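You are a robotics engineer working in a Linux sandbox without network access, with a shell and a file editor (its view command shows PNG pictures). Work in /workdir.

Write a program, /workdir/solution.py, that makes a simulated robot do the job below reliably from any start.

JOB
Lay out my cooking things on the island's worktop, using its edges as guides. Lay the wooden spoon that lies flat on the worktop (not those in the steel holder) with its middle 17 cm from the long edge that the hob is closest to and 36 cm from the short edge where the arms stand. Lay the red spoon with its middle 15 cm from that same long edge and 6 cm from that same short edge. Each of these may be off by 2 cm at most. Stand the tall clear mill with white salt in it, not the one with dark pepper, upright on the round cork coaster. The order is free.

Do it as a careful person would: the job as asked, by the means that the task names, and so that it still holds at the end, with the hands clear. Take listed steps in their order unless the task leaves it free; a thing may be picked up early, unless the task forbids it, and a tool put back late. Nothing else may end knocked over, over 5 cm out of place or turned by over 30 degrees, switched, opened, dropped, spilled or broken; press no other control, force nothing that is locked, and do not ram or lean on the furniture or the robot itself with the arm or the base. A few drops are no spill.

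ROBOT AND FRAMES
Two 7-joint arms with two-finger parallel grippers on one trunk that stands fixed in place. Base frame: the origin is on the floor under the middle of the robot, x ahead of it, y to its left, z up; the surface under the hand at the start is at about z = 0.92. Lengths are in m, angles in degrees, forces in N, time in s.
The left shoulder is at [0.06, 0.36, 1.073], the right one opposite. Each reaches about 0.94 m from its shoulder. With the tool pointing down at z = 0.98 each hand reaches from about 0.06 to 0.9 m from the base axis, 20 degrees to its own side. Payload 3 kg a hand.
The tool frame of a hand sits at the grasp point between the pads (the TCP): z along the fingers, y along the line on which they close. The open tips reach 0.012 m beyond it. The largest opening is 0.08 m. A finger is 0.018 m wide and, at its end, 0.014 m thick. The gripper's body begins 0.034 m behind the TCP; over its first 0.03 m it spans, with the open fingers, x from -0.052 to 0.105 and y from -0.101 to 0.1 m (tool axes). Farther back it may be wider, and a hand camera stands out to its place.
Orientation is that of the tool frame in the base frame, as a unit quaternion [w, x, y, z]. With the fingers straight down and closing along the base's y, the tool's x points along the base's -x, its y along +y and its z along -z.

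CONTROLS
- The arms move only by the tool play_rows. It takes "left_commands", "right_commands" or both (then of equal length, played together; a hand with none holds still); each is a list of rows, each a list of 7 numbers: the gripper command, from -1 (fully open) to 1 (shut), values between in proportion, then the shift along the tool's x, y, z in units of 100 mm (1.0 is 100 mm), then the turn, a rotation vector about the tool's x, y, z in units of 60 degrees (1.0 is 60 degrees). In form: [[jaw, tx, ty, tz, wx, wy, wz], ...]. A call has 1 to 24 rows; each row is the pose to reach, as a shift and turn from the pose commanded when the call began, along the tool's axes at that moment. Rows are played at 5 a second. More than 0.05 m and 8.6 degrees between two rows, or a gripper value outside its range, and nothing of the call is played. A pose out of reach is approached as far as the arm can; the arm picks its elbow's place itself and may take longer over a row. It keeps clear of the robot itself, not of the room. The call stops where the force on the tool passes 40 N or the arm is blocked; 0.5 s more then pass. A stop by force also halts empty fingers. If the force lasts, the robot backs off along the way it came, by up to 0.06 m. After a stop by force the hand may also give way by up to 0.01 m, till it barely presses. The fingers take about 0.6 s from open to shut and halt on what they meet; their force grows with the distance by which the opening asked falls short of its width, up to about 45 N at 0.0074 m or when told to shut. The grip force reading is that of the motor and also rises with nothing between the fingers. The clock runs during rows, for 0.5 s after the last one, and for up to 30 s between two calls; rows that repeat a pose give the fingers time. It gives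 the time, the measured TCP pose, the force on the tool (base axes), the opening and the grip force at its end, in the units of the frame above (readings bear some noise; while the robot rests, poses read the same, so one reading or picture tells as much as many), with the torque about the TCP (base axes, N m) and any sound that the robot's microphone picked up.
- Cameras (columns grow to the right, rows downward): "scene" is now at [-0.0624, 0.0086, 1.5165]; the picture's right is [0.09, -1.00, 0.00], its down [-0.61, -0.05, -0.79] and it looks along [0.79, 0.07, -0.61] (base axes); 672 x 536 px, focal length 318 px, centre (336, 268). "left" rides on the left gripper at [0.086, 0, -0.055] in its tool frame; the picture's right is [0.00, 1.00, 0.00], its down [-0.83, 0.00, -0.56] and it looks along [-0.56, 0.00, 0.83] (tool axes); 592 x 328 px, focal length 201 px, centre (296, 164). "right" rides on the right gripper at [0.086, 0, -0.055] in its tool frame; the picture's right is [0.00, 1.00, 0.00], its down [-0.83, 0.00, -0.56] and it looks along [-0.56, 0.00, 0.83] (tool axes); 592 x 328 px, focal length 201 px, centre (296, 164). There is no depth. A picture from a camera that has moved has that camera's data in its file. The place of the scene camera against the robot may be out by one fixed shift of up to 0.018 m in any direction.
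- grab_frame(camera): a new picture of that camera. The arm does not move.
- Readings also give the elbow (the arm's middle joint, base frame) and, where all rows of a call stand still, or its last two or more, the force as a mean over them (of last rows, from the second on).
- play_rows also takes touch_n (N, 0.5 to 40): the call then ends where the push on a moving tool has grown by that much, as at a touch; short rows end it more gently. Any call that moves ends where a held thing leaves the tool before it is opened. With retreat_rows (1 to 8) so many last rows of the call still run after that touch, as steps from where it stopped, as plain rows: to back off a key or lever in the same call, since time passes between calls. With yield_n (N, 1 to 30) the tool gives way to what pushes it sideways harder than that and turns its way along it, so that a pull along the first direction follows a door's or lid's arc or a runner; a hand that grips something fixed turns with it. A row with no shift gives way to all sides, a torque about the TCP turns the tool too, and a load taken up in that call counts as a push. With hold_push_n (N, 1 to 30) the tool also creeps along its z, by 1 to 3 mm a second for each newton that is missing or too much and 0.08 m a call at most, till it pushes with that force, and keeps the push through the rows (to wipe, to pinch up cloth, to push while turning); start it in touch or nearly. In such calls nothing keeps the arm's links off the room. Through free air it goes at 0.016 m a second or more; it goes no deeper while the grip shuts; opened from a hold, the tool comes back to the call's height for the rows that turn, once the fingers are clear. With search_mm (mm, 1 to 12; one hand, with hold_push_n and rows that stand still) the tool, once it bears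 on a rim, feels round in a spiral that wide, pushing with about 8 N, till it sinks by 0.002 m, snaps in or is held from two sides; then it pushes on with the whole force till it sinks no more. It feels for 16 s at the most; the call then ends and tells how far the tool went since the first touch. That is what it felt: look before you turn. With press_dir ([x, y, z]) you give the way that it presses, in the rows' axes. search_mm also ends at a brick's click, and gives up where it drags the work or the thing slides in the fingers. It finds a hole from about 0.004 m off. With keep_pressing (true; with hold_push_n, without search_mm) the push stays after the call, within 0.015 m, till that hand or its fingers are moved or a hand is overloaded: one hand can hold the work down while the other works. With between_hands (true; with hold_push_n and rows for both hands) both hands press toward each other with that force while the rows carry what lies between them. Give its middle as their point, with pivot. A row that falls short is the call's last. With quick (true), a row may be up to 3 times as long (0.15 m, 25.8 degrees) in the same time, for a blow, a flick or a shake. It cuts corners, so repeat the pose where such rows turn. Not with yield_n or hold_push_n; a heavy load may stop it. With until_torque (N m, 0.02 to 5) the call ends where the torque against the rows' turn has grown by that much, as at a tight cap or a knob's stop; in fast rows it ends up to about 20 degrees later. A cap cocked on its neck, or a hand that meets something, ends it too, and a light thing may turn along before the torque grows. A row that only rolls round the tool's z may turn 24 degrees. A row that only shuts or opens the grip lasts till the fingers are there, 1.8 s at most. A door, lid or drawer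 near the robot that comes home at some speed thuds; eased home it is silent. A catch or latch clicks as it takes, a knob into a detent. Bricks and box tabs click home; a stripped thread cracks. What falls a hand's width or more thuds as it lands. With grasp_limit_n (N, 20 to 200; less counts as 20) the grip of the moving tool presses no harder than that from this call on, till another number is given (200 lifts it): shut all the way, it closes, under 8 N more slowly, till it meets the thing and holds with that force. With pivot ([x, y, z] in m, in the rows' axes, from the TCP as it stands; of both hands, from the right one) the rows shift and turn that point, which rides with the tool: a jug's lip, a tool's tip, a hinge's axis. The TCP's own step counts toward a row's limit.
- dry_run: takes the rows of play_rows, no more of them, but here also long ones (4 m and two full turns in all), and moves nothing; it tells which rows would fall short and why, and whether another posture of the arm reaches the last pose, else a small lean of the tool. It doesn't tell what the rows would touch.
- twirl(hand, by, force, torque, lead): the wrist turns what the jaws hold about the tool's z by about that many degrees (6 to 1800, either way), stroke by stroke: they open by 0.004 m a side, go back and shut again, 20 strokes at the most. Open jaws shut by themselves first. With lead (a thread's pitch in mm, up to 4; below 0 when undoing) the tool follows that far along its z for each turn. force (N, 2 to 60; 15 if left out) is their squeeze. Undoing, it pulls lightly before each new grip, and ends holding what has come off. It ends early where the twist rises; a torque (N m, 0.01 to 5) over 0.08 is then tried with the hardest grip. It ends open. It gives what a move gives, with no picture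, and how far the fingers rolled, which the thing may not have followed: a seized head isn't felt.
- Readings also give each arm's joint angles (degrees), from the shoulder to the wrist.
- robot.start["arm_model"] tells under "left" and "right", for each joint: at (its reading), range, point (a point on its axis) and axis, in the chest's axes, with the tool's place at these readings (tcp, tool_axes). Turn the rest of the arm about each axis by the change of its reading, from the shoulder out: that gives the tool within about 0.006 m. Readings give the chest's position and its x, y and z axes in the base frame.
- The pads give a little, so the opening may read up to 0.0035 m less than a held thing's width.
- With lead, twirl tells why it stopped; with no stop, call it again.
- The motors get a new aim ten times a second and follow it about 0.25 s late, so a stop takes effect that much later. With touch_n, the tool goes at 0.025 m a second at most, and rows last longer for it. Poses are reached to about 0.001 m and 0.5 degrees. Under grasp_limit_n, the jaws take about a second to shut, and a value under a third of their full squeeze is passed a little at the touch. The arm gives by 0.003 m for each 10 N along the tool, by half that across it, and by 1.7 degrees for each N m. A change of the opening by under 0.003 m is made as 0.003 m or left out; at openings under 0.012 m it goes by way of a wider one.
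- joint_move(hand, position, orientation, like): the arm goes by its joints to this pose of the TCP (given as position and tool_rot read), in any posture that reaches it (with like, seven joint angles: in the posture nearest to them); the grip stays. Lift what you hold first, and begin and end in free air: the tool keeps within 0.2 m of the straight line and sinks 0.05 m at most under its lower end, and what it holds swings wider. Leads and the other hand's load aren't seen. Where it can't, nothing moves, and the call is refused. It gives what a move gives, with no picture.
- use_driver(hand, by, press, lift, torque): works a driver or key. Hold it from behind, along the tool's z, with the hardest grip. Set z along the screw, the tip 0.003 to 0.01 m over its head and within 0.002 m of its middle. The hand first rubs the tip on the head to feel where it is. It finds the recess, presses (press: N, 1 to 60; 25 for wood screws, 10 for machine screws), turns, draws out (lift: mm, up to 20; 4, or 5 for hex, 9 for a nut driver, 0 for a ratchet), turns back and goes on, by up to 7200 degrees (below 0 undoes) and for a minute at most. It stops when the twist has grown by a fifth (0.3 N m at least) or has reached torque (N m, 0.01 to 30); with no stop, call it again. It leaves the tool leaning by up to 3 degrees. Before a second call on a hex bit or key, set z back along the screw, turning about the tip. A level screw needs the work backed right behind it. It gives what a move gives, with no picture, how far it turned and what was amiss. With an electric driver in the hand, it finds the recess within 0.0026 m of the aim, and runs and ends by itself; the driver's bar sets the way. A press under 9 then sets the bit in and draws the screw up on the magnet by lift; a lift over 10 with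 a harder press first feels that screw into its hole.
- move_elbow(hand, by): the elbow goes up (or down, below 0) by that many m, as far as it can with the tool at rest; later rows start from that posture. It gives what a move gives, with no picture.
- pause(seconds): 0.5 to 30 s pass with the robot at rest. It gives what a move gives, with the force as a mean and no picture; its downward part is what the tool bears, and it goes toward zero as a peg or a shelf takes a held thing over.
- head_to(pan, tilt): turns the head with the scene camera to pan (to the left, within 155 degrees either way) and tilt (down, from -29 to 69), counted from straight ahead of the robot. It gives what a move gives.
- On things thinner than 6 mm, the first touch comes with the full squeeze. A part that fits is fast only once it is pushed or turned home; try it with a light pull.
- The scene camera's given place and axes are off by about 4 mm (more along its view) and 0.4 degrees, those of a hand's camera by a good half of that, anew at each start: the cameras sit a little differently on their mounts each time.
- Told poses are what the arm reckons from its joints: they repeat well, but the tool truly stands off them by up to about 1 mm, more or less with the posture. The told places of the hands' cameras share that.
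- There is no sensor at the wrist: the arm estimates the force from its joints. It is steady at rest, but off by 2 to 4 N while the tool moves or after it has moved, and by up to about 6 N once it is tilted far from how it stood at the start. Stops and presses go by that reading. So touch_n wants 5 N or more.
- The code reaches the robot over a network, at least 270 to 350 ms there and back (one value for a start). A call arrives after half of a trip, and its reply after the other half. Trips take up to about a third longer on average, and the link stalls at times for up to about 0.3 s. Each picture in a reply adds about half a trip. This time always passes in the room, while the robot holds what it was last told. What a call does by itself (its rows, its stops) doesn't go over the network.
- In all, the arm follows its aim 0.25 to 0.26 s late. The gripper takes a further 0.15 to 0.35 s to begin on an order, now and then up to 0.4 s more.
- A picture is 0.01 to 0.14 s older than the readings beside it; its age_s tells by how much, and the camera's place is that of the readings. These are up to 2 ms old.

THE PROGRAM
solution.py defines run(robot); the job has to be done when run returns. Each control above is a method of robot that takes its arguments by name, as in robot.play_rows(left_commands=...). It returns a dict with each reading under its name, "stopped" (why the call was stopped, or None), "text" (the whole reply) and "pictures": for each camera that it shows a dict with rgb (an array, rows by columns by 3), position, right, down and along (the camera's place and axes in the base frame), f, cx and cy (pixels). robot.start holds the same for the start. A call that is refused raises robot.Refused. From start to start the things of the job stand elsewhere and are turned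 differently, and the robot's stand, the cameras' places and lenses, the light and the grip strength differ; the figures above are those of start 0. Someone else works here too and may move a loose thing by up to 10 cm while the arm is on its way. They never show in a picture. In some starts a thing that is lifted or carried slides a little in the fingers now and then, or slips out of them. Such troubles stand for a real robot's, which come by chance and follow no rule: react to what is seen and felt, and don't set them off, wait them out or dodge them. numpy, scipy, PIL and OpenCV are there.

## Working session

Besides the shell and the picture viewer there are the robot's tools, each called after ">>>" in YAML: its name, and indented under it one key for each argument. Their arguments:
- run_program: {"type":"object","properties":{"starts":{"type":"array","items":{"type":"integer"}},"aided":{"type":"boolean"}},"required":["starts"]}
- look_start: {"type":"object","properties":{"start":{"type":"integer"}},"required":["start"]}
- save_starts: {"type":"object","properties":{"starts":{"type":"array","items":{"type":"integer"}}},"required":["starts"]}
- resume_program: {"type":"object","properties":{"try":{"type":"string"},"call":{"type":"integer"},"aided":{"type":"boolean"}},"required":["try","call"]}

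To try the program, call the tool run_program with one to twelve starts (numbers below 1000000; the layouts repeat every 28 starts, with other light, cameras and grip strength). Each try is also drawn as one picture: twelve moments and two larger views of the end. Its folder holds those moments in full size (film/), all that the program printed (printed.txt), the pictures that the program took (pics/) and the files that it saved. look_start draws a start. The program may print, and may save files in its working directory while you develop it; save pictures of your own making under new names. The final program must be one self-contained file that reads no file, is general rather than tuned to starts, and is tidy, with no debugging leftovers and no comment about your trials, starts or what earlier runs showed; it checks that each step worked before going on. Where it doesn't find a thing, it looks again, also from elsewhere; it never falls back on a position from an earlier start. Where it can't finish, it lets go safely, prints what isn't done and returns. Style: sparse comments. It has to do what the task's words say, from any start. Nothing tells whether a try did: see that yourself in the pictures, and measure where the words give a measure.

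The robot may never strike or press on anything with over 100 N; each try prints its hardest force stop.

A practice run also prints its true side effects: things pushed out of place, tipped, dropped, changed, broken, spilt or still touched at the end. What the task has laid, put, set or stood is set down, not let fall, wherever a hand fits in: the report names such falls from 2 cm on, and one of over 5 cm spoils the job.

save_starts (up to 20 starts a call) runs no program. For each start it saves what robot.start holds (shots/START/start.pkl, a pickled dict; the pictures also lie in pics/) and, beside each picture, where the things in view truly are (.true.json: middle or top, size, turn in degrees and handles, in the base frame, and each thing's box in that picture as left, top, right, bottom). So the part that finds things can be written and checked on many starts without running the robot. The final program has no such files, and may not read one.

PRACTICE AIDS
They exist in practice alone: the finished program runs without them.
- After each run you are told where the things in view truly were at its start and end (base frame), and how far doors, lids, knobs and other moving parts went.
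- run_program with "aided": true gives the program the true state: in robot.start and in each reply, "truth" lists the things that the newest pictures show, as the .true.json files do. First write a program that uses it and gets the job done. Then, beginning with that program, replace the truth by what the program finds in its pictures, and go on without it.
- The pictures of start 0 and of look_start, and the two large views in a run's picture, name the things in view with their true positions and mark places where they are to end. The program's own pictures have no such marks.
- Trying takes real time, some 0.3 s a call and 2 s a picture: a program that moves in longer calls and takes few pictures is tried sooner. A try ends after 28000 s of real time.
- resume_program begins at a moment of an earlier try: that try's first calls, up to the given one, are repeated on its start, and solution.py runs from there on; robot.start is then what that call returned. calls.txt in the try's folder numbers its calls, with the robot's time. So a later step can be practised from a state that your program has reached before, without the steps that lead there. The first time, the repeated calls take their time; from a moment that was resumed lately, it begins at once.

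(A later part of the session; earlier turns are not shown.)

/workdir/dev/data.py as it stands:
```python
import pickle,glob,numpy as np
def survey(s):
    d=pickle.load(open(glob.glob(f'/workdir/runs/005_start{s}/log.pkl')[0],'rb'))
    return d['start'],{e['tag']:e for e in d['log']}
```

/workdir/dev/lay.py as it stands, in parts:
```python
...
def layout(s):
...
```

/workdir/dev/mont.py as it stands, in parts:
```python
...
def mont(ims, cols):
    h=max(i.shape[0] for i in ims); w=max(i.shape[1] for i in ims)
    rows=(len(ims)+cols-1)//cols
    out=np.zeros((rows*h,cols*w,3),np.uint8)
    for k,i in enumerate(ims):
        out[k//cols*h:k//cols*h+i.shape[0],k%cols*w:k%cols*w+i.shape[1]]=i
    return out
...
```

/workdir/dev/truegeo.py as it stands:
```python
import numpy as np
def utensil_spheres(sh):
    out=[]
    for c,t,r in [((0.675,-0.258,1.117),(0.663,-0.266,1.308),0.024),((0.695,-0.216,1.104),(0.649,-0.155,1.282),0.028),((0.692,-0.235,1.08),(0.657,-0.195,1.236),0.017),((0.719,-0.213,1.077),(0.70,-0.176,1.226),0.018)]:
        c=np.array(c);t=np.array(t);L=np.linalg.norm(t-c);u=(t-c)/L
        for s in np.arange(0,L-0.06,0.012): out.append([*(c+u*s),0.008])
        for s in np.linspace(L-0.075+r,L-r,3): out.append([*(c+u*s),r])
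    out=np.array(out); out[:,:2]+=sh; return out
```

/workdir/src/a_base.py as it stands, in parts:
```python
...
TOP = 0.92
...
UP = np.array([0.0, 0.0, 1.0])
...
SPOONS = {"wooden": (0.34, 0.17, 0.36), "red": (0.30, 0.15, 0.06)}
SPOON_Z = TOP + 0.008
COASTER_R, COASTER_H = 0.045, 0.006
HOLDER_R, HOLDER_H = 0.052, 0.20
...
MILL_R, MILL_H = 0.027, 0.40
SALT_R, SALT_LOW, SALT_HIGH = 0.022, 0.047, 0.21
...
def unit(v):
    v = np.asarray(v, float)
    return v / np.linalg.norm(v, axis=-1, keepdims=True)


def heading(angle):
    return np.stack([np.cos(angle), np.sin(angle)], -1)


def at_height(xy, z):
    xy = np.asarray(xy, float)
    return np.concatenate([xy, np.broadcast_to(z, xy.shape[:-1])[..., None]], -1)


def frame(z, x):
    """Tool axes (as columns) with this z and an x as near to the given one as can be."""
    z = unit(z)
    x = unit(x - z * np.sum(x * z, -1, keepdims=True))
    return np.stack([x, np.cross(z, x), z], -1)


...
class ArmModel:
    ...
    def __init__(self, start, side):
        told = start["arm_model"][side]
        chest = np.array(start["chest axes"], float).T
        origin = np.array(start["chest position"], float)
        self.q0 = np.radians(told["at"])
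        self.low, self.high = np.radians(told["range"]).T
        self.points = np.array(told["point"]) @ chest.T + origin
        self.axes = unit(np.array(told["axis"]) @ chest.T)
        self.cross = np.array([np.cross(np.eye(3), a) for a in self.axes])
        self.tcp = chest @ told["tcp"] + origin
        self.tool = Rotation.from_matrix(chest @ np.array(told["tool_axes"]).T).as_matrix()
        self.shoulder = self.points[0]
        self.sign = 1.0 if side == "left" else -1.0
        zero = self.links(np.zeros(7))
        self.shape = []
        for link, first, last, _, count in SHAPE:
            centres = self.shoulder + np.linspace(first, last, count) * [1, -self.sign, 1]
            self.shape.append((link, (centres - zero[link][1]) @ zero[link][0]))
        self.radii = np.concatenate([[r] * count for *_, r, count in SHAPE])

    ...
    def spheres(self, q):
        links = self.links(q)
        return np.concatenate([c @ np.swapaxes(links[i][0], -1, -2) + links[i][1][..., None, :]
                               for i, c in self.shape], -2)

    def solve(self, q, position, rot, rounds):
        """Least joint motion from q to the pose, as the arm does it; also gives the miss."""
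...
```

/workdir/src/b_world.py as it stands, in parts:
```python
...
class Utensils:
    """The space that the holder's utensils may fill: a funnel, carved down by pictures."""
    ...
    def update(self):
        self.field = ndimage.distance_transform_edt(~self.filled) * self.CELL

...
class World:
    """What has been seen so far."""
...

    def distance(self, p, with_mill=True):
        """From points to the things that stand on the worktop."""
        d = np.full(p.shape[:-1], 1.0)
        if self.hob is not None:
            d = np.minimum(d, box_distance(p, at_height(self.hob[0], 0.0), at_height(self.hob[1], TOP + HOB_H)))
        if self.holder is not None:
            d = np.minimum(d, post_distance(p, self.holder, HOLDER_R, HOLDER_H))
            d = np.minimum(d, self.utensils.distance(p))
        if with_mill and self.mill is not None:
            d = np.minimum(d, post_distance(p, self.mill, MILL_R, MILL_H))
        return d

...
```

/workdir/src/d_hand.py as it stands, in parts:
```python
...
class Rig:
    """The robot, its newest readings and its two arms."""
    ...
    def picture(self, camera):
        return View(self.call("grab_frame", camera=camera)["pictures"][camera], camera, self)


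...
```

View /workdir/view/a.png

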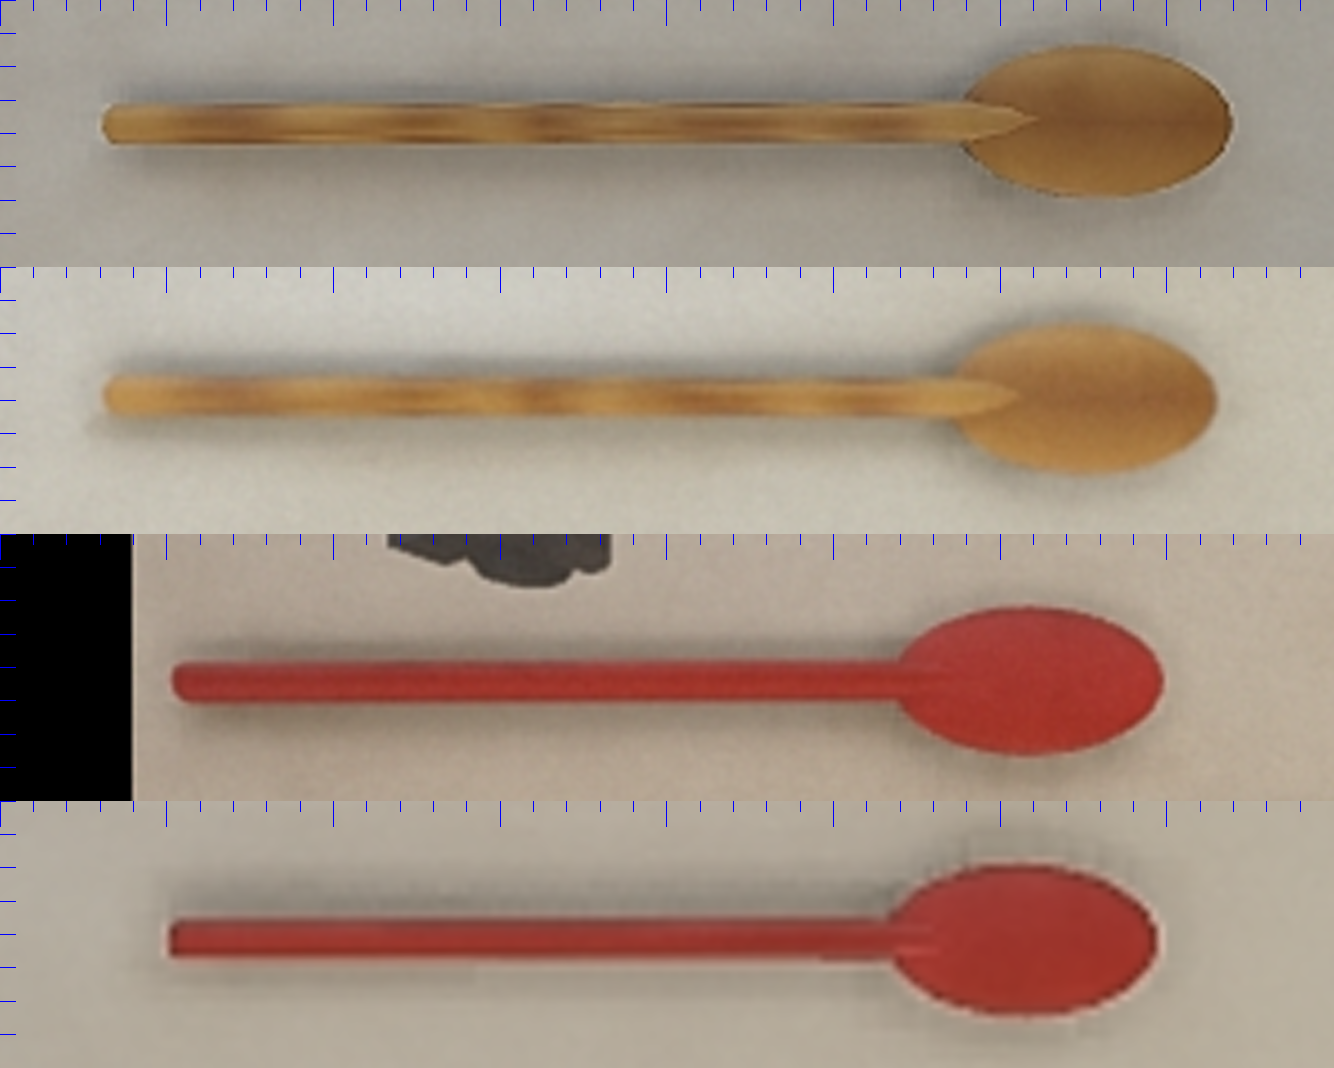

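```bash
cd /workdir; cat > src/c_see.py <<'E'


# ---------------------------------------------------------------- seeing

def ramp(x, low, high):
    return np.clip((x - low) / (high - low), 0, 1)


def grid(low, high, step):
    return np.stack(np.meshgrid(*(np.arange(a, b, step) for a, b in zip(low, high)), indexing="ij"), -1)


def masked_mean(values, seen):
    return (values * seen).sum(-1) / np.maximum(seen.sum(-1), 1)


def climb(score, guess, steps):
    """The nearest peak of a score."""
    guess = np.asarray(guess, float)
    simplex = np.vstack([guess, guess + np.diag(steps)])
    options = {"initial_simplex": simplex, "xatol": 1e-4, "fatol": 1e-4}
    return optimize.minimize(lambda x: -score(x), guess, method="Nelder-Mead", options=options).x


class View:
    """A picture, with its colours taken relative to the worktop's, and what the robot hides in it."""

    def __init__(self, picture, camera, rig):
        self.eye = np.array(picture["position"], float)
        self.axes = np.array([picture[key] for key in ("right", "down", "along")], float)
        self.f, self.centre = float(picture["f"]), np.array([picture["cx"], picture["cy"]]) - 0.5
        rgb = cv2.GaussianBlur(np.asarray(picture["rgb"], np.float32), (0, 0), 0.7) + 4
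        self.depth = np.full(rgb.shape[:2], 9.0, np.float32)
        for arm in (rig.left, rig.right):
            centres, radii = arm.model.spheres(arm.q), arm.model.radii
            if arm.side == camera:
                self.hide_fingers(arm)
            else:
                for centre, radius in zip(centres, radii):
                    self.hide_ball(centre, radius + 0.02)
        log = np.log(rgb)
        log -= self.worktop_colour(log)
        red, yellow, light = log[..., 0] - log[..., 1], log[..., 1] - log[..., 2], log.mean(-1)
        pink = red - 0.9 * yellow
        tint = np.hypot(red, yellow)
        self.maps = {
            "worktop": ramp(tint, 0.2, 0.12) * ramp(np.exp(light), 0.45, 0.85),
            "steel": ramp(tint, 0.2, 0.12) * ramp(light, -0.1, -0.27) * ramp(light, -0.8, -0.55),
            "salt": (ramp(pink, 0.02, 0.07) * ramp(pink, 0.2, 0.14) * ramp(red, 0.03, 0.07)
                     * ramp(red, 0.28, 0.21) * ramp(light, -0.62, -0.48)),
            "wooden": ramp(yellow, 0.08, 0.28) * ramp(red, 0.03, 0.12) * ramp(pink, 0.3, 0.15) * ramp(light, -1.1, -0.8),
            "red": ramp(pink, 0.15, 0.55) * ramp(light, -1.4, -1.1),
            "utensil": (red > 0.1) * (tint > 0.17) * 1.0,
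        }

    def project(self, points):
        local = (points - self.eye) @ self.axes.T
        depth = local[..., 2]
        return self.centre + self.f * local[..., :2] / np.maximum(depth, 1e-3)[..., None], depth

    def hide(self, mask, depth):
        self.depth[mask > 0] = np.minimum(self.depth[mask > 0], depth)

    def hide_hull(self, points, depth=None):
        pixels, depths = self.project(points)
        if (depths > 0.02).sum() < 3:
            return
        hull = cv2.convexHull(np.clip(pixels[depths > 0.02], -5000, 5000).round().astype(np.int32))
        mask = cv2.fillConvexPoly(np.zeros(self.depth.shape, np.uint8), hull, 1)
        self.hide(mask, depths.mean() if depth is None else depth)

    def hide_ball(self, centre, radius):
        axes = frame(centre - self.eye, self.axes[0] + 0.01)
        self.hide_hull(centre + radius * heading(np.arange(10) * np.pi / 5) @ axes[:, :2].T)

    def hide_post(self, xy, radius, low, high):
        ring = xy + radius * heading(np.arange(16) * np.pi / 8)
        self.hide_hull(np.concatenate([at_height(ring, TOP + low), at_height(ring, TOP + high)]))

    def hide_fingers(self, arm):
        position, rot = arm.pose
        for side in (1, -1):
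            corners = [(x, side * (arm.width / 2 + y), z) for x in (-0.013, 0.013)
                       for y, z in ((-0.003, 0.015), (0.018, 0.015), (-0.003, -0.012), (0.03, -0.036), (0, -0.036))]
            self.hide_hull(position + np.array(corners) @ rot.T, 0.0)
        self.depth[-16:] = 0.0

    def worktop_colour(self, log):
        pixels, _ = self.project(at_height(grid((0.35, -0.8), (1.2, 0.35), 0.015), TOP).reshape(-1, 2 + 1))
        u, v = pixels.round().astype(int).T
        inside = (u >= 0) & (v >= 0) & (u < log.shape[1]) & (v < log.shape[0])
        u, v = u[inside], v[inside]
        colours = log[v, u][self.depth[v, u] > 8]
        if len(colours) < 20:
            colours = log[::8, ::8].reshape(-1, 3)
        light = colours.mean(-1)
        plain = (np.ptp(colours, axis=-1) < 0.36) & (light > np.percentile(light, 75) - 0.3)
        return np.median(colours[plain] if plain.any() else colours, axis=0)

    def sample(self, name, points):
        """A map's values at points in space, and whether each point is in plain view."""
        pixels, depth = self.project(points)
        where = np.moveaxis(pixels[..., ::-1], -1, 0)
        seen = (depth > 0.02) & (depth < ndimage.map_coordinates(self.depth, where, order=0, cval=0.0))
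        return ndimage.map_coordinates(self.maps[name], where, order=1), seen

    def contrast(self, name, inner, outer):
        """How much more the map shows on inner than on outer points, and the share of them in view."""
        (a, seen_a), (b, seen_b) = self.sample(name, inner), self.sample(name, outer)
        seen = seen_a & seen_b
        return masked_mean(a - b, seen), seen.mean(-1)


def fit_line(points):
    """The line that most of the points lie on, as a point and a direction."""
    if len(points) < 25:
        return None
    pairs = points[np.random.default_rng(0).integers(len(points), size=(200, 2))]
    pairs = pairs[np.linalg.norm(pairs[:, 0] - pairs[:, 1], axis=-1) > 0.05]
    if not len(pairs):
        return None
    normals = unit(pairs[:, 1] - pairs[:, 0])[:, ::-1] * [1, -1]
    near = np.abs(np.einsum("kpi,ki->kp", points - pairs[:, :1], normals)) < 0.003
    points = points[near[near.sum(1).argmax()]]
    if len(points) < 25:
        return None
    middle = points.mean(0)
    return middle, np.linalg.svd(points - middle, full_matrices=False)[2][0]


def slab(view, high, step):
    """A plan of the worktop: cell places, the worktop map, what is in view, and the slab's own cells."""
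    cells = grid((0.1, -1.2), high, step)
    white, seen = view.sample("worktop", at_height(cells, TOP))
    labels, count = ndimage.label(ndimage.binary_opening((white > 0.5) & seen, np.ones((5, 5))))
    if not count:
        return cells, white, seen, labels > 0
    return cells, white, seen, labels == 1 + np.bincount(labels.ravel())[1:].argmax()


def find_edges(view):
    """The worktop's near left corner and the inward normals of its long and its short edge."""
    cells, _, seen, top = slab(view, (1.3, 0.9), 0.002)
    lines = []
    for places, clear, inside in ((cells[:, ::-1], seen[:, ::-1], top[:, ::-1]),
                                  (cells.swapaxes(0, 1), seen.T, top.T)):
        row, first = np.arange(len(inside)), inside.argmax(1)
        sure = (first > 5) & clear[row, first - 5] & clear[row, first - 1]
        lines.append(fit_line((places[row, first] + places[row, first - 1])[sure] / 2))
    if None in lines:
        return None
    middle = cells[top].mean(0)
    inward = np.array([direction[::-1] * [1, -1] for _, direction in lines])
    inward *= np.sign([n @ (middle - point) for n, (point, _) in zip(inward, lines)])[:, None]
    if abs(inward[0] @ inward[1]) > 0.06:
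        return None
    return np.linalg.solve(inward, [n @ point for n, (point, _) in zip(inward, lines)]), inward


def find_hob(view):
    """The lowest and highest corner of the big dark patch in the worktop."""
    cells, white, seen, top = slab(view, (2.3, 0.9), 0.005)
    if not top.any():
        return None
    hull = cv2.fillConvexPoly(np.zeros(top.shape, np.uint8), cv2.convexHull(cv2.findNonZero(top.astype(np.uint8))), 1)
    dark = ndimage.binary_closing((hull > 0) & ~top & seen, np.ones((3, 3)))
    labels, count = ndimage.label(ndimage.binary_opening(dark, np.ones((50, 50))))
    if not count:
        return None
    hob = labels == 1 + np.bincount(labels.ravel())[1:].argmax()
    x, y = np.where(hob[..., None], cells, np.nan).transpose(2, 0, 1)
    x, y = x[:, hob.any(0)], y[hob.any(1)]
    low = [np.median(np.nanmin(x, 0)), np.percentile(np.nanmin(y, 1), 75)]
    return np.array(low), np.array([np.median(np.nanmax(x, 0)), np.median(np.nanmax(y, 1))])


def column_outline(view, foot, axis, radius, low, high, rim):
    """Pairs of points just inside and just outside a cylinder's outline: its flanks and its two ends."""
    foot, axis = foot[..., None, :], np.broadcast_to(axis, foot.shape)[..., None, :]
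    sight = foot - view.eye
    away = sight - axis * np.sum(sight * axis, -1, keepdims=True)
    span = np.maximum(np.linalg.norm(away, axis=-1, keepdims=True), 1.5 * radius)
    away = unit(away)
    side = np.cross(axis, away)
    sine = radius / span
    heights = np.tile(np.linspace(low + 0.012, high - 0.012, 9), 2)[:, None]
    flanks = np.repeat([1, -1], 9)[:, None] * side * np.sqrt(1 - sine ** 2) - away * sine
    points, normals = [foot + axis * heights + radius * flanks], [flanks]
    angles = np.radians([-35, -12, 12, 35])[:, None]
    for level, outward in ((low, -1), (high, 1)):
        face_seen = np.sign(outward * (-np.sum(sight * axis, -1, keepdims=True) - level))
        arc = face_seen * away * np.cos(angles) + side * np.sin(angles)
        spots = foot + axis * level + radius * arc
        ray = unit(spots - view.eye)
        points.append(spots)
        normals.append(unit(outward * (axis - ray * np.sum(ray * axis, -1, keepdims=True))))
    points, normals = np.concatenate(points, -2), np.concatenate(normals, -2)
    width = np.maximum(rim, 1.5 * np.linalg.norm(points - view.eye, axis=-1, keepdims=True) / view.f)
    return points - width * normals, points + width * normals


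def column_scores(views, name, foot, axis, size, rim):
    """For each view, how well a cylinder there fits it, weighed by how much of it shows."""
    scores = []
    for view in views:
        fit, share = view.contrast(name, *column_outline(view, foot, axis, *size, rim))
        scores.append(fit * np.sqrt(share))
    return np.array(scores)


def find_column(views, name, size, low, high, level=0.0):
    """The best place for an upright cylinder between two corners, and each view's score for it."""
    def total(xy, rim):
        return column_scores(views, name, at_height(xy, TOP + level), UP, size, rim).sum(0)

    places = grid(low, high, 0.3 * size[0]).reshape(-1, 2)
    best = places[total(places, 0.5 * size[0]).argmax()]
    for rim in (0.3 * size[0], 0.1 * size[0]):
        best = climb(lambda xy: total(xy, rim), best, [0.004, 0.004])
    return best, column_scores(views, name, at_height(best, TOP + level), UP, size, 0.3 * size[0])


def carve(utensils, view, tolerance):
    """Take out of the funnel all that this view shows to be free of utensils."""
    cells = utensils.cells[utensils.filled]
    reach = 2 * int(view.f * tolerance / np.linalg.norm(cells.mean(0) - view.eye) + 1) + 1
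    view.maps["near utensil"] = cv2.dilate(view.maps["utensil"], cv2.getStructuringElement(cv2.MORPH_ELLIPSE, (reach, reach)))
    near, seen = view.sample("near utensil", cells)
    utensils.filled[utensils.filled] = (near > 0.01) | ~seen
    utensils.update()


def flat_plan(view, name, world, height, margin):
    """The cells of the open worktop that show a colour."""
    cells = grid((0.2, -0.7), (1.05, 0.65), 0.003)
    value, seen = view.sample(name, at_height(cells, height))
    on_top = (world.from_edges(cells) > -margin).all(-1)
    return cells, value * (seen & on_top & (world.distance(at_height(cells, TOP), with_mill=False) > 0))


def find_coaster(view, world):
    z = TOP + COASTER_H
    cells, cork = flat_plan(view, "wooden", world, z, 0.0)
    radius = np.linalg.norm(grid((-22, -22), (23, 23), 1), axis=-1) * 0.003
    disc, ring = radius < COASTER_R - 0.004, np.abs(radius - COASTER_R - 0.012) < 0.006
    match = cv2.filter2D(cork.astype(np.float32), -1, (disc / disc.sum() - ring / ring.sum()).astype(np.float32))
    if match.max() < 0.5:
        return None
    return fit_coaster(view, cells[np.unravel_index(match.argmax(), match.shape)])


def fit_coaster(view, guess):
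    spokes = heading(np.arange(48) * np.pi / 24)

    def fit(xy, rim):
        return view.contrast("wooden", *(at_height(xy + (COASTER_R + d) * spokes, TOP + 0.75 * COASTER_H) for d in (-rim, rim)))

    for rim in (0.008, 0.003):
        guess = climb(lambda xy: fit(xy, rim)[0], guess, [0.003, 0.003])
    score, share = fit(guess, 0.006)
    return guess if score > 0.55 and share > 0.4 else None


def spoon_outline(length, rim):
    """Pairs of points inside and outside a spoon that lies along x, bowl ahead; the ends count more."""
    stem = np.linspace(-length / 2 + 0.008, length / 2 - 0.09, 14)
    angles = np.radians([-125, -100, -75, -50, -30, -15, -5, 5, 15, 30, 50, 75, 100, 125])
    bowl = heading(angles) * [0.041, 0.023] + [length / 2 - 0.041, 0]
    points = np.vstack([np.c_[stem, [0.006] * 14], np.c_[stem, [-0.006] * 14], bowl, [[-length / 2, 0]] * 6])
    normals = np.vstack([[[0, 1]] * 14, [[0, -1]] * 14, unit(heading(angles) / [0.041, 0.023]), [[-1, 0]] * 6])
    inset = np.r_[[min(rim, 0.006)] * 28, [rim] * 20][:, None]
    return points - inset * normals, points + rim * normals


def spoon_score(view, name, place, rim):
    """place is the middle and the bowl's heading."""
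    along = heading(place[..., 2])[..., None, :]
    across = along[..., ::-1] * [-1, 1]
    outline = (at_height(place[..., None, :2] + p[:, :1] * along + p[:, 1:] * across, SPOON_Z)
               for p in spoon_outline(SPOONS[name][0], rim))
    return view.contrast(name, *outline)


def fit_spoon(view, name, guess, least_share):
    for rim in (0.007, 0.003):
        guess = climb(lambda place: spoon_score(view, name, place, rim)[0], guess, [0.005, 0.005, 0.03])
    score, share = spoon_score(view, name, guess, 0.006)
    return guess if score > 0.6 and share > least_share else None


def find_spoon(view, name, world):
    cells, value = flat_plan(view, name, world, SPOON_Z, 0.05)
    points = cells[value > 0.5]
    if name == "wooden" and world.coaster is not None:
        points = points[np.linalg.norm(points - world.coaster, axis=-1) > COASTER_R + 0.005]
    angles = np.radians(np.arange(0, 180, 1.5))
    for _ in range(4):
        if len(points) < 60:
            break
        offsets = np.round(points @ heading(angles + np.pi / 2).T / 0.003).astype(int) + 500
        votes = np.array([np.convolve(np.bincount(o, minlength=1000), np.ones(4), "same") for o in offsets.T])
        k, offset = np.unravel_index(votes.argmax(), votes.shape)
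        on_line = np.abs(offsets[:, k] - offset) <= 3
        along = heading(angles[k])
        centre = np.median(points[on_line] @ along) * along + np.median(points[on_line] @ heading(angles[k] + np.pi / 2)) * heading(angles[k] + np.pi / 2)
        middles = centre + np.arange(-0.2, 0.2, 0.004)[:, None] * along
        places = np.vstack([at_height(middles, angles[k]), at_height(middles, angles[k] - np.pi)])
        score, share = spoon_score(view, name, places, 0.007)
        place = fit_spoon(view, name, places[(score * np.sqrt(share)).argmax()], 0.7)
        if place is not None:
            return place
        points = points[~on_line]
    return None
E
python3 - <<'E'
s=open('/workdir/src/b_world.py').read()
s=s.replace('''    def distance(self, p, with_mill=True):''','''    def from_edges(self, xy):
        """How far in from the long and from the short edge."""
        return (xy - self.corner) @ self.inward.T

    def by_edges(self, from_long, from_short):
        return self.corner + np.linalg.solve(self.inward, [from_long, from_short])

    def distance(self, p, with_mill=True):''')
open('/workdir/src/b_world.py','w').write(s)
E
cat > dev/lib.py <<'E'
import sys,time,pickle,glob; sys.path.insert(0,'/workdir/dev')
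exec(''.join(open('/workdir/src/'+n+'.py').read() for n in ['a_base','b_world','c_see','d_hand']))
from data import *; from lay import layout; from mont import mont
np.set_printoptions(precision=3,suppress=True,linewidth=200)
class Rb:
    def __init__(s,st): s.start=st
def mkview(rig,e):
    rig.now=e['now']; return View(e['pic'],e['cam'],rig)
E
cat > dev/p1.py <<'E'
exec(open('/workdir/dev/lib.py').read())
from truegeo import *
mm=lambda v: None if v is None else (np.asarray(v)*1000).round().astype(int).tolist()
for s in range(112,124):
    st,L=survey(s); T=layout(s%28); sh=T['shift']; w=World(); rig=Rig(Rb(st),w)
    t0=time.time()
    V={k:mkview(rig,e) for k,e in L.items()}
    e=find_edges(V['scene']); e2=find_edges(V['top']); C=sh+[0.3,0.4]
    hob=find_hob(V['scene']); w.corner,w.inward=e2; w.hob=hob
    HS=(HOLDER_R,0,HOLDER_H); SS=(SALT_R,SALT_LOW,SALT_HIGH)
    h0,s0=find_column([V['scene']],'steel',HS,(0.45,-0.7),(1.1,0.3))
    h,s1=find_column([V['r1'],V['l1'],V['top']],'steel',HS,h0-0.06,h0+0.06)
    V['scene2'].eye[:2]+=h-h0; V['scene'].eye[:2]+=h-h0; hob=find_hob(V['scene']); w.hob=hob
    w.holder=h; w.utensils=Utensils(h)
    for v in V.values(): v.hide_post(h,HOLDER_R+0.004,0,HOLDER_H)
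    m,s2=find_column([V['scene2'],V['r1'],V['l1']],'salt',SS,(0.45,-0.75),(1.3,0.1))
    print(s,'corner',mm(e[0]-C),mm(e2[0]-C),np.degrees(np.arcsin(e2[1][[0,1],[0,1]])).round(1),'hob',mm(hob[0]-sh),mm(hob[1]-sh),'holder',mm(h0-T['utensil holder'][:2]),s0.round(2),mm(h-T['utensil holder'][:2]),s1.round(2),'mill',mm(m-T['salt mill'][:2]),s2.round(2))
    c=find_coaster(V['top'],w); w.coaster=c; o=f"    coaster {mm(None if c is None else c-T['cork coaster'][:2])}"
    for n,tn in [('wooden','wooden spoon'),('red','silicone spoon')]:
        for tag in ['top','close','scene2']:
            p=find_spoon(V[tag],n,w); o+=f" | {n[0]} {tag} "+('None' if p is None else f"{mm(p[:2]-T[tn][:2])} {np.degrees(p[2]):.0f} {spoon_score(V[tag],n,p,0.006)[0]:.2f}")
    print(o,'%.1fs'%(time.time()-t0))
E
python3 dev/p1.py
```

```text
112 corner [-33, -3] [-3, 1] [ 0.  -0.4] hob [755, -195] [1720, 250] holder [-6, 13] [0.67] [-1, -25] [0.41 0.53 0.38] mill [5, -21] [0.8  0.07 0.81]
    coaster [-2, 0] | w top [1, 1] 90 1.00 | w close [1, -1] 90 1.00 | w scene2 [-6, -33] 90 0.93 | r top [0, 0] 90 1.00 | r close None | r scene2 [-1, -31] 90 0.95 2.7s
113 corner [-28, -8] [-1, -3] [-0.3 -0.3] hob [785, -210] [1755, 245] holder [-39, 9] [0.66] [-2, -20] [0.54 0.57 0.46] mill [-1, 3] [0.06 0.97 0.73]
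    coaster [-1, 1] | w top [2, -2] 90 1.00 | w close [2, 0] 90 1.00 | w scene2 [27, -26] 89 0.93 | r top [1, -3] 90 1.00 | r close [0, 1] 90 1.00 | r scene2 [26, -29] 89 0.93 2.9s
114 corner [-29, 7] [-4, 2] [0.2 0.1] hob [765, -190] [1730, 260] holder [-7, 22] [0.54] [1, -19] [0.61 0.53 0.34] mill [6, -19] [0.73 0.07 0.69]
    coaster [2, 3] | w top [2, 2] 90 1.00 | w close [-2, -1] 90 1.00 | w scene2 [2, -30] 90 0.95 | r top [2, 3] 90 1.00 | r close None | r scene2 [-1, -21] 90 0.79 2.8s
115 corner [-32, -13] [-3, -5] [ 0.2 -0.1] hob [765, -185] [1725, 265] holder [-27, 6] [0.57] [-2, 1] [0.49 0.67 0.54] mill [-1, 2] [0.37 0.94 0.8 ]
    coaster [1, -2] | w top [0, -3] 90 1.00 | w close [4, -1] 90 1.00 | w scene2 [7, -9] 90 0.84 | r top [0, -4] 90 1.00 | r close [4, -1] 90 1.00 | r scene2 [9, -9] 89 0.90 3.0s
116 corner [-20, 8] [-10, -1] [0.1 0.1] hob [765, -170] [1750, 290] holder [2, 16] [0.63] [1, 8] [0.48 0.46 0.44] mill [5, 4] [0.81 0.87 0.43]
    coaster [-5, 4] | w top [-6, 1] 90 1.00 | w close [-1, -4] 90 0.99 | w scene2 [1, 4] 90 0.93 | r top [-5, 0] 90 1.00 | r close None | r scene2 [1, 6] 90 0.94 2.7s
117 corner [-22, -17] [-5, -2] [-0.1 -0.2] hob [780, -225] [1790, 235] holder [-5, 14] [0.45] [1, -29] [0.47 0.54 0.3 ] mill [0, 5] [-0.06  0.78  0.84]
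    coaster [-3, 3] | w top [0, 0] 90 1.00 | w close [0, -2] 90 1.00 | w scene2 [11, -54] 90 1.00 | r top [-3, 1] 90 0.99 | r close None | r scene2 [11, -54] 91 0.94 2.7s
118 corner [-25, -4] [0, 1] [ 0.2 -0.3] hob [785, -205] [1785, 255] holder [-27, 12] [0.65] [-2, -23] [0.65 0.58 0.16] mill [10, -24] [0.82 0.07 0.83]
    coaster [5, -5] | w top [4, -2] 90 1.00 | w close [2, 2] 90 1.00 | w scene2 [24, -37] 90 0.96 | r top [5, -1] 90 1.00 | r close [2, 5] 90 1.00 | r scene2 [21, -36] 90 0.96 2.4s
119 corner [-28, -23] [-7, -1] [0.3 0.3] hob [790, -200] [1750, 160] holder [-37, 0] [0.64] [-1, -17] [0.49 0.55 0.4 ] mill [3, 2] [0.07 0.78 0.8 ]
    coaster [2, 5] | w top [-1, 1] 90 1.00 | w close [2, -4] 90 1.00 | w scene2 [28, -23] 90 0.84 | r top [-3, 2] 90 1.00 | r close [-1, -4] 90 1.00 | r scene2 [24, -26] 90 0.82 2.5s
120 corner [-31, -8] [-6, 4] [-0.1 -0. ] hob [765, -195] [1735, 255] holder [-5, 9] [0.57] [-1, -22] [0.65 0.56 0.32] mill [2, 2] [0.06 0.84 0.78]
    coaster [-1, 2] | w top [0, 0] 90 1.00 | w close [0, -1] 90 1.00 | w scene2 [-1, -25] 91 0.79 | r top None | r close None | r scene2 [3, -27] 91 0.88 2.5s
121 corner [-33, -2] [-4, 1] [0.5 0.2] hob [765, -165] [1755, 290] holder [-12, 14] [0.57] [-1, 6] [0.45 0.71 0.59] mill [1, 5] [0.48 0.98 0.81]
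    coaster [4, 1] | w top [3, 2] 90 1.00 | w close [2, -1] 90 1.00 | w scene2 [1, 0] 90 0.86 | r top [2, 0] 90 1.00 | r close None | r scene2 [3, 1] 90 0.91 2.8s
122 corner [-36, -16] [-3, 2] [-0.2 -0.4] hob [780, -175] [1710, 265] holder [-83, 12] [0.43] [-42, 12] [0.22 0.13 0.35] mill [6, 10] [0.81 0.85 0.04]
    coaster [-2, 2] | w top None | w close [1, -2] 90 1.00 | w scene2 [29, -6] 90 0.85 | r top [-1, 0] 90 1.00 | r close None | r scene2 [26, 1] 90 0.86 2.8s
123 corner [-33, -8] [-2, 1] [ 0.  -0.1] hob [810, -180] [1800, 275] holder [-58, 11] [0.51] [1, 5] [0.48 0.67 0.48] mill [1, 3] [0.29 0.88 0.69]
    coaster [1, 2] | w top [2, 1] 90 1.00 | w close [-1, 0] 90 1.00 | w scene2 None | r top [1, 1] 90 1.00 | r close [-2, -1] 90 1.00 | r scene2 [45, -10] 90 0.88 2.6s
```

```bash
cd /workdir; cat > dev/p2.py <<'E'
exec(open('/workdir/dev/lib.py').read())
ims=[]
for s in [112,117,122]:
    st,L=survey(s); T=layout(s%28); w=World(); rig=Rig(Rb(st),w); H=T['utensil holder'][:2]
    for tag in ['scene','r1','l1','top']:
        v=mkview(rig,L[tag]); K=4
        c,_=v.project(at_height(H,1.02))
        a=cv2.resize(cv2.getRectSubPix(np.ascontiguousarray(L[tag]['pic']['rgb'][:,:,::-1]),(100,110),tuple(c)),None,fx=K,fy=K,interpolation=cv2.INTER_CUBIC)
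        i,o=column_outline(v,at_height(H,TOP),UP,HOLDER_R,0,HOLDER_H,0.004)
        for P,col in ((i,(0,0,255)),(o,(255,0,0))):
            for u in (v.project(P)[0]-c+[50,55])*K: cv2.circle(a,(int(u[0]),int(u[1])),2,col,-1)
        ims.append(a)
cv2.imwrite('view/a.png',mont(ims,4))
E
python3 dev/p2.py
```

```text
(no output)
```

View /workdir/view/a.png

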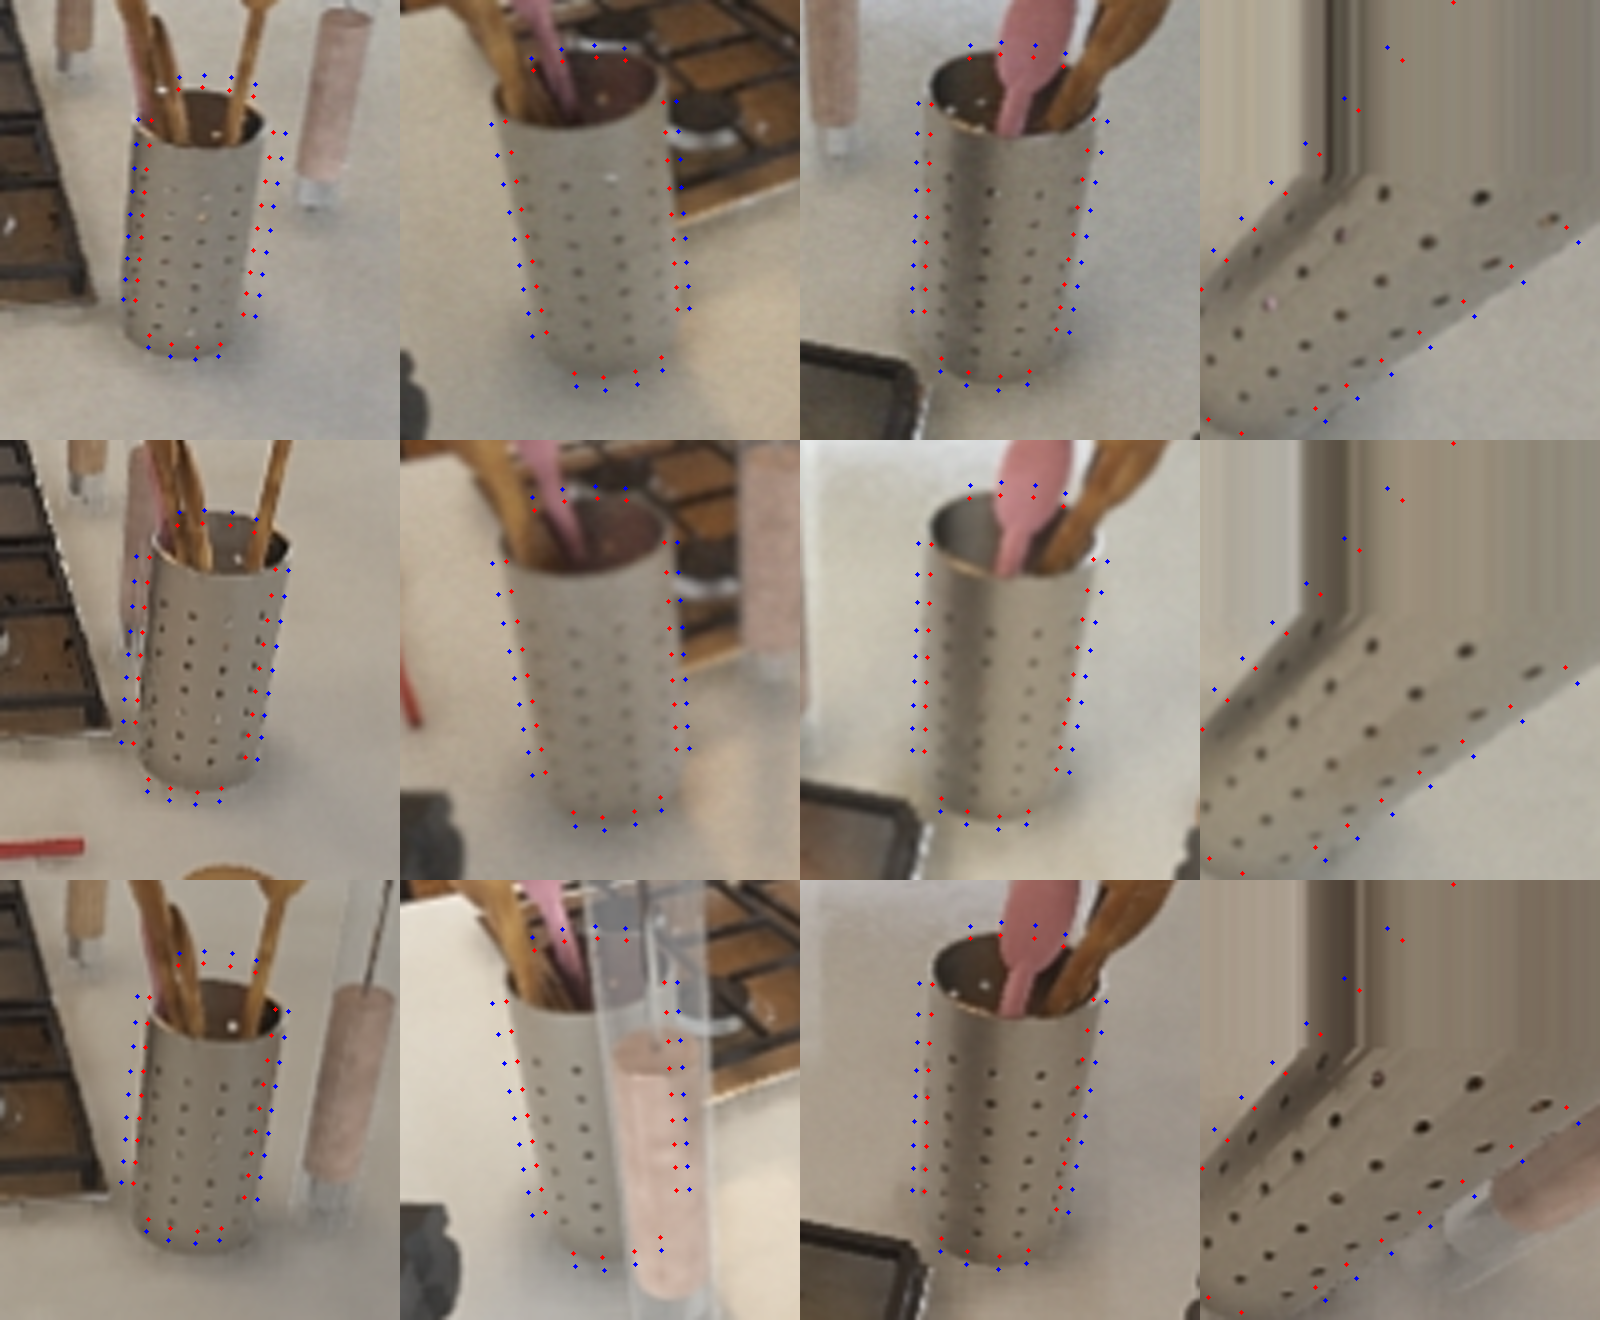

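```bash
cd /workdir; python3 - <<'E'
s=open('src/c_see.py').read()
i=s.index("def column_scores("); j=s.index("def carve(")
s=s[:i]+'''def salt_score(view, foot, rim, axis=UP):
    """How well the mill's salt fits the view with the mill's foot there, weighed by how much shows."""
    fit, share = view.contrast("salt", *column_outline(view, foot, axis, SALT_R, SALT_LOW, SALT_HIGH, rim))
    return fit * np.sqrt(share)


def holder_score(view, foot, rim):
    """The same for the holder: steel walls that stand out, and a dark mouth behind the near rim."""
    inner, outer = (p[..., :18, :] for p in column_outline(view, foot, UP, HOLDER_R, 0.04, HOLDER_H, rim))
    near = np.arctan2(*(view.eye - foot)[..., 1::-1].T).T[..., None] + np.radians(np.linspace(-60, 60, 11))
    lip = foot[..., None, :] + at_height(HOLDER_R * heading(near), HOLDER_H)
    drop = 1.3 * max(rim, 1.5 * np.linalg.norm(view.eye - foot, axis=-1).mean() / view.f) * UP
    total = 0.0
    for inner, outer, signed, full in ((inner, outer, False, 0.25), (lip - drop, lip + drop, True, 0.5)):
        (a, seen_a), (b, seen_b) = view.sample("light", inner), view.sample("light", outer)
        step = np.clip((a - b if signed else np.abs(a - b)) / full, -1, 1)
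        total = total + (step * view.sample("steel", inner)[0] * (seen_a & seen_b)).mean(-1) / 2
    return total


def find_post(views, score, low, high, level=0.0):
    """The best place for an upright thing between two corners, and each view's score for it."""
    def scores(xy, rim):
        return np.array([score(view, at_height(xy, TOP + level), rim) for view in views])

    places = grid(low, high, 0.007).reshape(-1, 2)
    best = places[scores(places, 0.01).sum(0).argmax()]
    for rim in (0.006, 0.0025):
        best = climb(lambda xy: scores(xy, rim).sum(), best, [0.004, 0.004])
    return best, scores(best, 0.006)


'''+s[j:]
s=s.replace('''"steel": ramp(tint, 0.2, 0.12) * ramp(light, -0.1, -0.27) * ramp(light, -0.8, -0.55),''','''"light": light,
            "steel": ramp(tint, 0.24, 0.16) * ramp(light, -0.05, -0.18) * ramp(light, -0.9, -0.65),''')
s=s.replace("labels, count = ndimage.label(ndimage.binary_opening(dark, np.ones((50, 50))))","labels, count = ndimage.label(cv2.morphologyEx(dark.astype(np.uint8), cv2.MORPH_OPEN, np.ones((51, 51))))")
s=s.replace(".reshape(-1, 2 + 1))",".reshape(-1, 3))")
open('src/c_see.py','w').write(s)
E
cat > dev/p1.py <<'E'
exec(open('/workdir/dev/lib.py').read())
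from truegeo import *
mm=lambda v: None if v is None else (np.asarray(v)*1000).round().astype(int).tolist()
ims=[]
for s in range(112,124):
    st,L=survey(s); T=layout(s%28); sh=T['shift']; w=World(); rig=Rig(Rb(st),w)
    t0=time.time()
    V={k:mkview(rig,e) for k,e in L.items()}
    h0,s0=find_post([V['scene']],holder_score,(0.45,-0.7),(1.1,0.3))
    h,s1=find_post([V['r1'],V['l1'],V['top']],holder_score,h0-0.07,h0+0.07)
    d=at_height(h-h0,0); los=unit(at_height(h,1.12)-V['scene'].eye); d-=los*(los@d)
    V['scene2'].eye+=d; V['scene'].eye+=d; hob=find_hob(V['scene']); w.hob=hob
    w.holder=h; w.utensils=Utensils(h)
    for v in V.values(): v.hide_post(h,HOLDER_R+0.004,0,HOLDER_H)
    m,s2=find_post([V['scene2'],V['r1'],V['l1']],salt_score,(0.45,-0.75),(1.3,0.1))
    n0=w.utensils.filled.sum()
    for k,tol in [('scene',0.012),('r1',0.008),('l1',0.008)]:
        V[k].hide_post(m,MILL_R+0.01,0,MILL_H); carve(w.utensils,V[k],tol)
    U=utensil_spheres(sh); U=U[U[:,2]>1.125]
    print(s,'hob',mm(hob[0]-sh),'holder',mm(h0-T['utensil holder'][:2]),s0.round(2),mm(h-T['utensil holder'][:2]),s1.round(2),'mill',mm(m-T['salt mill'][:2]),s2.round(2),n0,w.utensils.filled.sum(),'true ut out',mm(w.utensils.distance(U[:,:3]).max()),'%.1fs'%(time.time()-t0))
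    F=w.utensils.filled; z=w.utensils.cells[0,0,:,2]
    im=np.zeros(F.shape[:2]+(3,),np.uint8)
    for c,(a,b) in enumerate([(1.12,1.19),(1.19,1.26),(1.26,1.4)]): im[...,c]=255*F[:,:,(z>a)&(z<=b)].any(-1)
    im=cv2.resize(im[::-1,::-1][10:-10,10:-10],None,fx=6,fy=6,interpolation=cv2.INTER_NEAREST); cv2.circle(im,(135,135),int(0.052/0.008*6),(0,255,255),1)
    for u in U: cv2.circle(im,(int(135-(u[1]-h[1])/0.008*6),int(135-(u[0]-h[0])/0.008*6)),int(u[3]/0.008*6),(128,128,128),1)
    ims.append(im)
cv2.imwrite('view/a.png',mont(ims,6))
E
python3 dev/p1.py
```

```text
112 hob [755, -170] holder [-4, 11] [0.89] [-1, 0] [0.81 0.8  0.22] mill [-1, 3] [0.85 0.9  0.7 ] 16221 3173 true ut out 0 1.1s
113 hob [765, -180] holder [-20, 3] [0.84] [0, -1] [0.83 0.82 0.29] mill [-2, 2] [0.5  0.93 0.71] 16221 3633 true ut out 0 0.9s
114 hob [760, -165] holder [-7, 21] [0.79] [1, 2] [0.83 0.72 0.23] mill [2, 4] [0.77 0.9  0.64] 16220 3838 true ut out 0 1.0s
115 hob [755, -180] holder [-22, 4] [0.76] [-2, -1] [0.89 0.82 0.24] mill [-2, 1] [0.4  0.88 0.81] 16220 3355 true ut out 0 1.0s
116 hob [760, -175] holder [3, 13] [0.87] [-1, -1] [0.87 0.79 0.18] mill [1, -1] [0.81 0.94 0.69] 16220 3624 true ut out 0 0.9s
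117 hob [765, -180] holder [9, -9] [0.84] [1, -3] [0.83 0.78 0.23] mill [1, -1] [0.5  0.7  0.86] 16220 3203 true ut out 0 0.9s
118 hob [765, -175] holder [-3, 6] [0.8] [2, -2] [0.92 0.46 0.21] mill [1, -1] [0.87 0.97 0.55] 16220 3703 true ut out 0 1.1s
119 hob [760, -175] holder [-11, -6] [0.84] [1, 1] [0.82 0.82 0.24] mill [2, 1] [0.83 0.78 0.76] 16221 3766 true ut out 0 1.2s
120 hob [760, -165] holder [2, 6] [0.84] [2, 1] [0.85 0.7  0.23] mill [2, 2] [0.41 0.81 0.76] 16220 3620 true ut out 0 1.0s
121 hob [765, -170] holder [-11, 13] [0.83] [1, 2] [0.85 0.66 0.25] mill [0, 4] [0.52 0.96 0.81] 16221 3607 true ut out 0 1.0s
122 hob [760, -180] holder [-30, 5] [0.81] [-1, -4] [0.47 0.83 0.18] mill [1, -3] [ 0.87  0.85 -0.04] 16220 3824 true ut out 0 0.9s
123 hob [760, -180] holder [-13, 4] [0.8] [1, -2] [0.86 0.85 0.2 ] mill [0, 0] [0.42 0.81 0.7 ] 16220 3787 true ut out 0 0.9s
```

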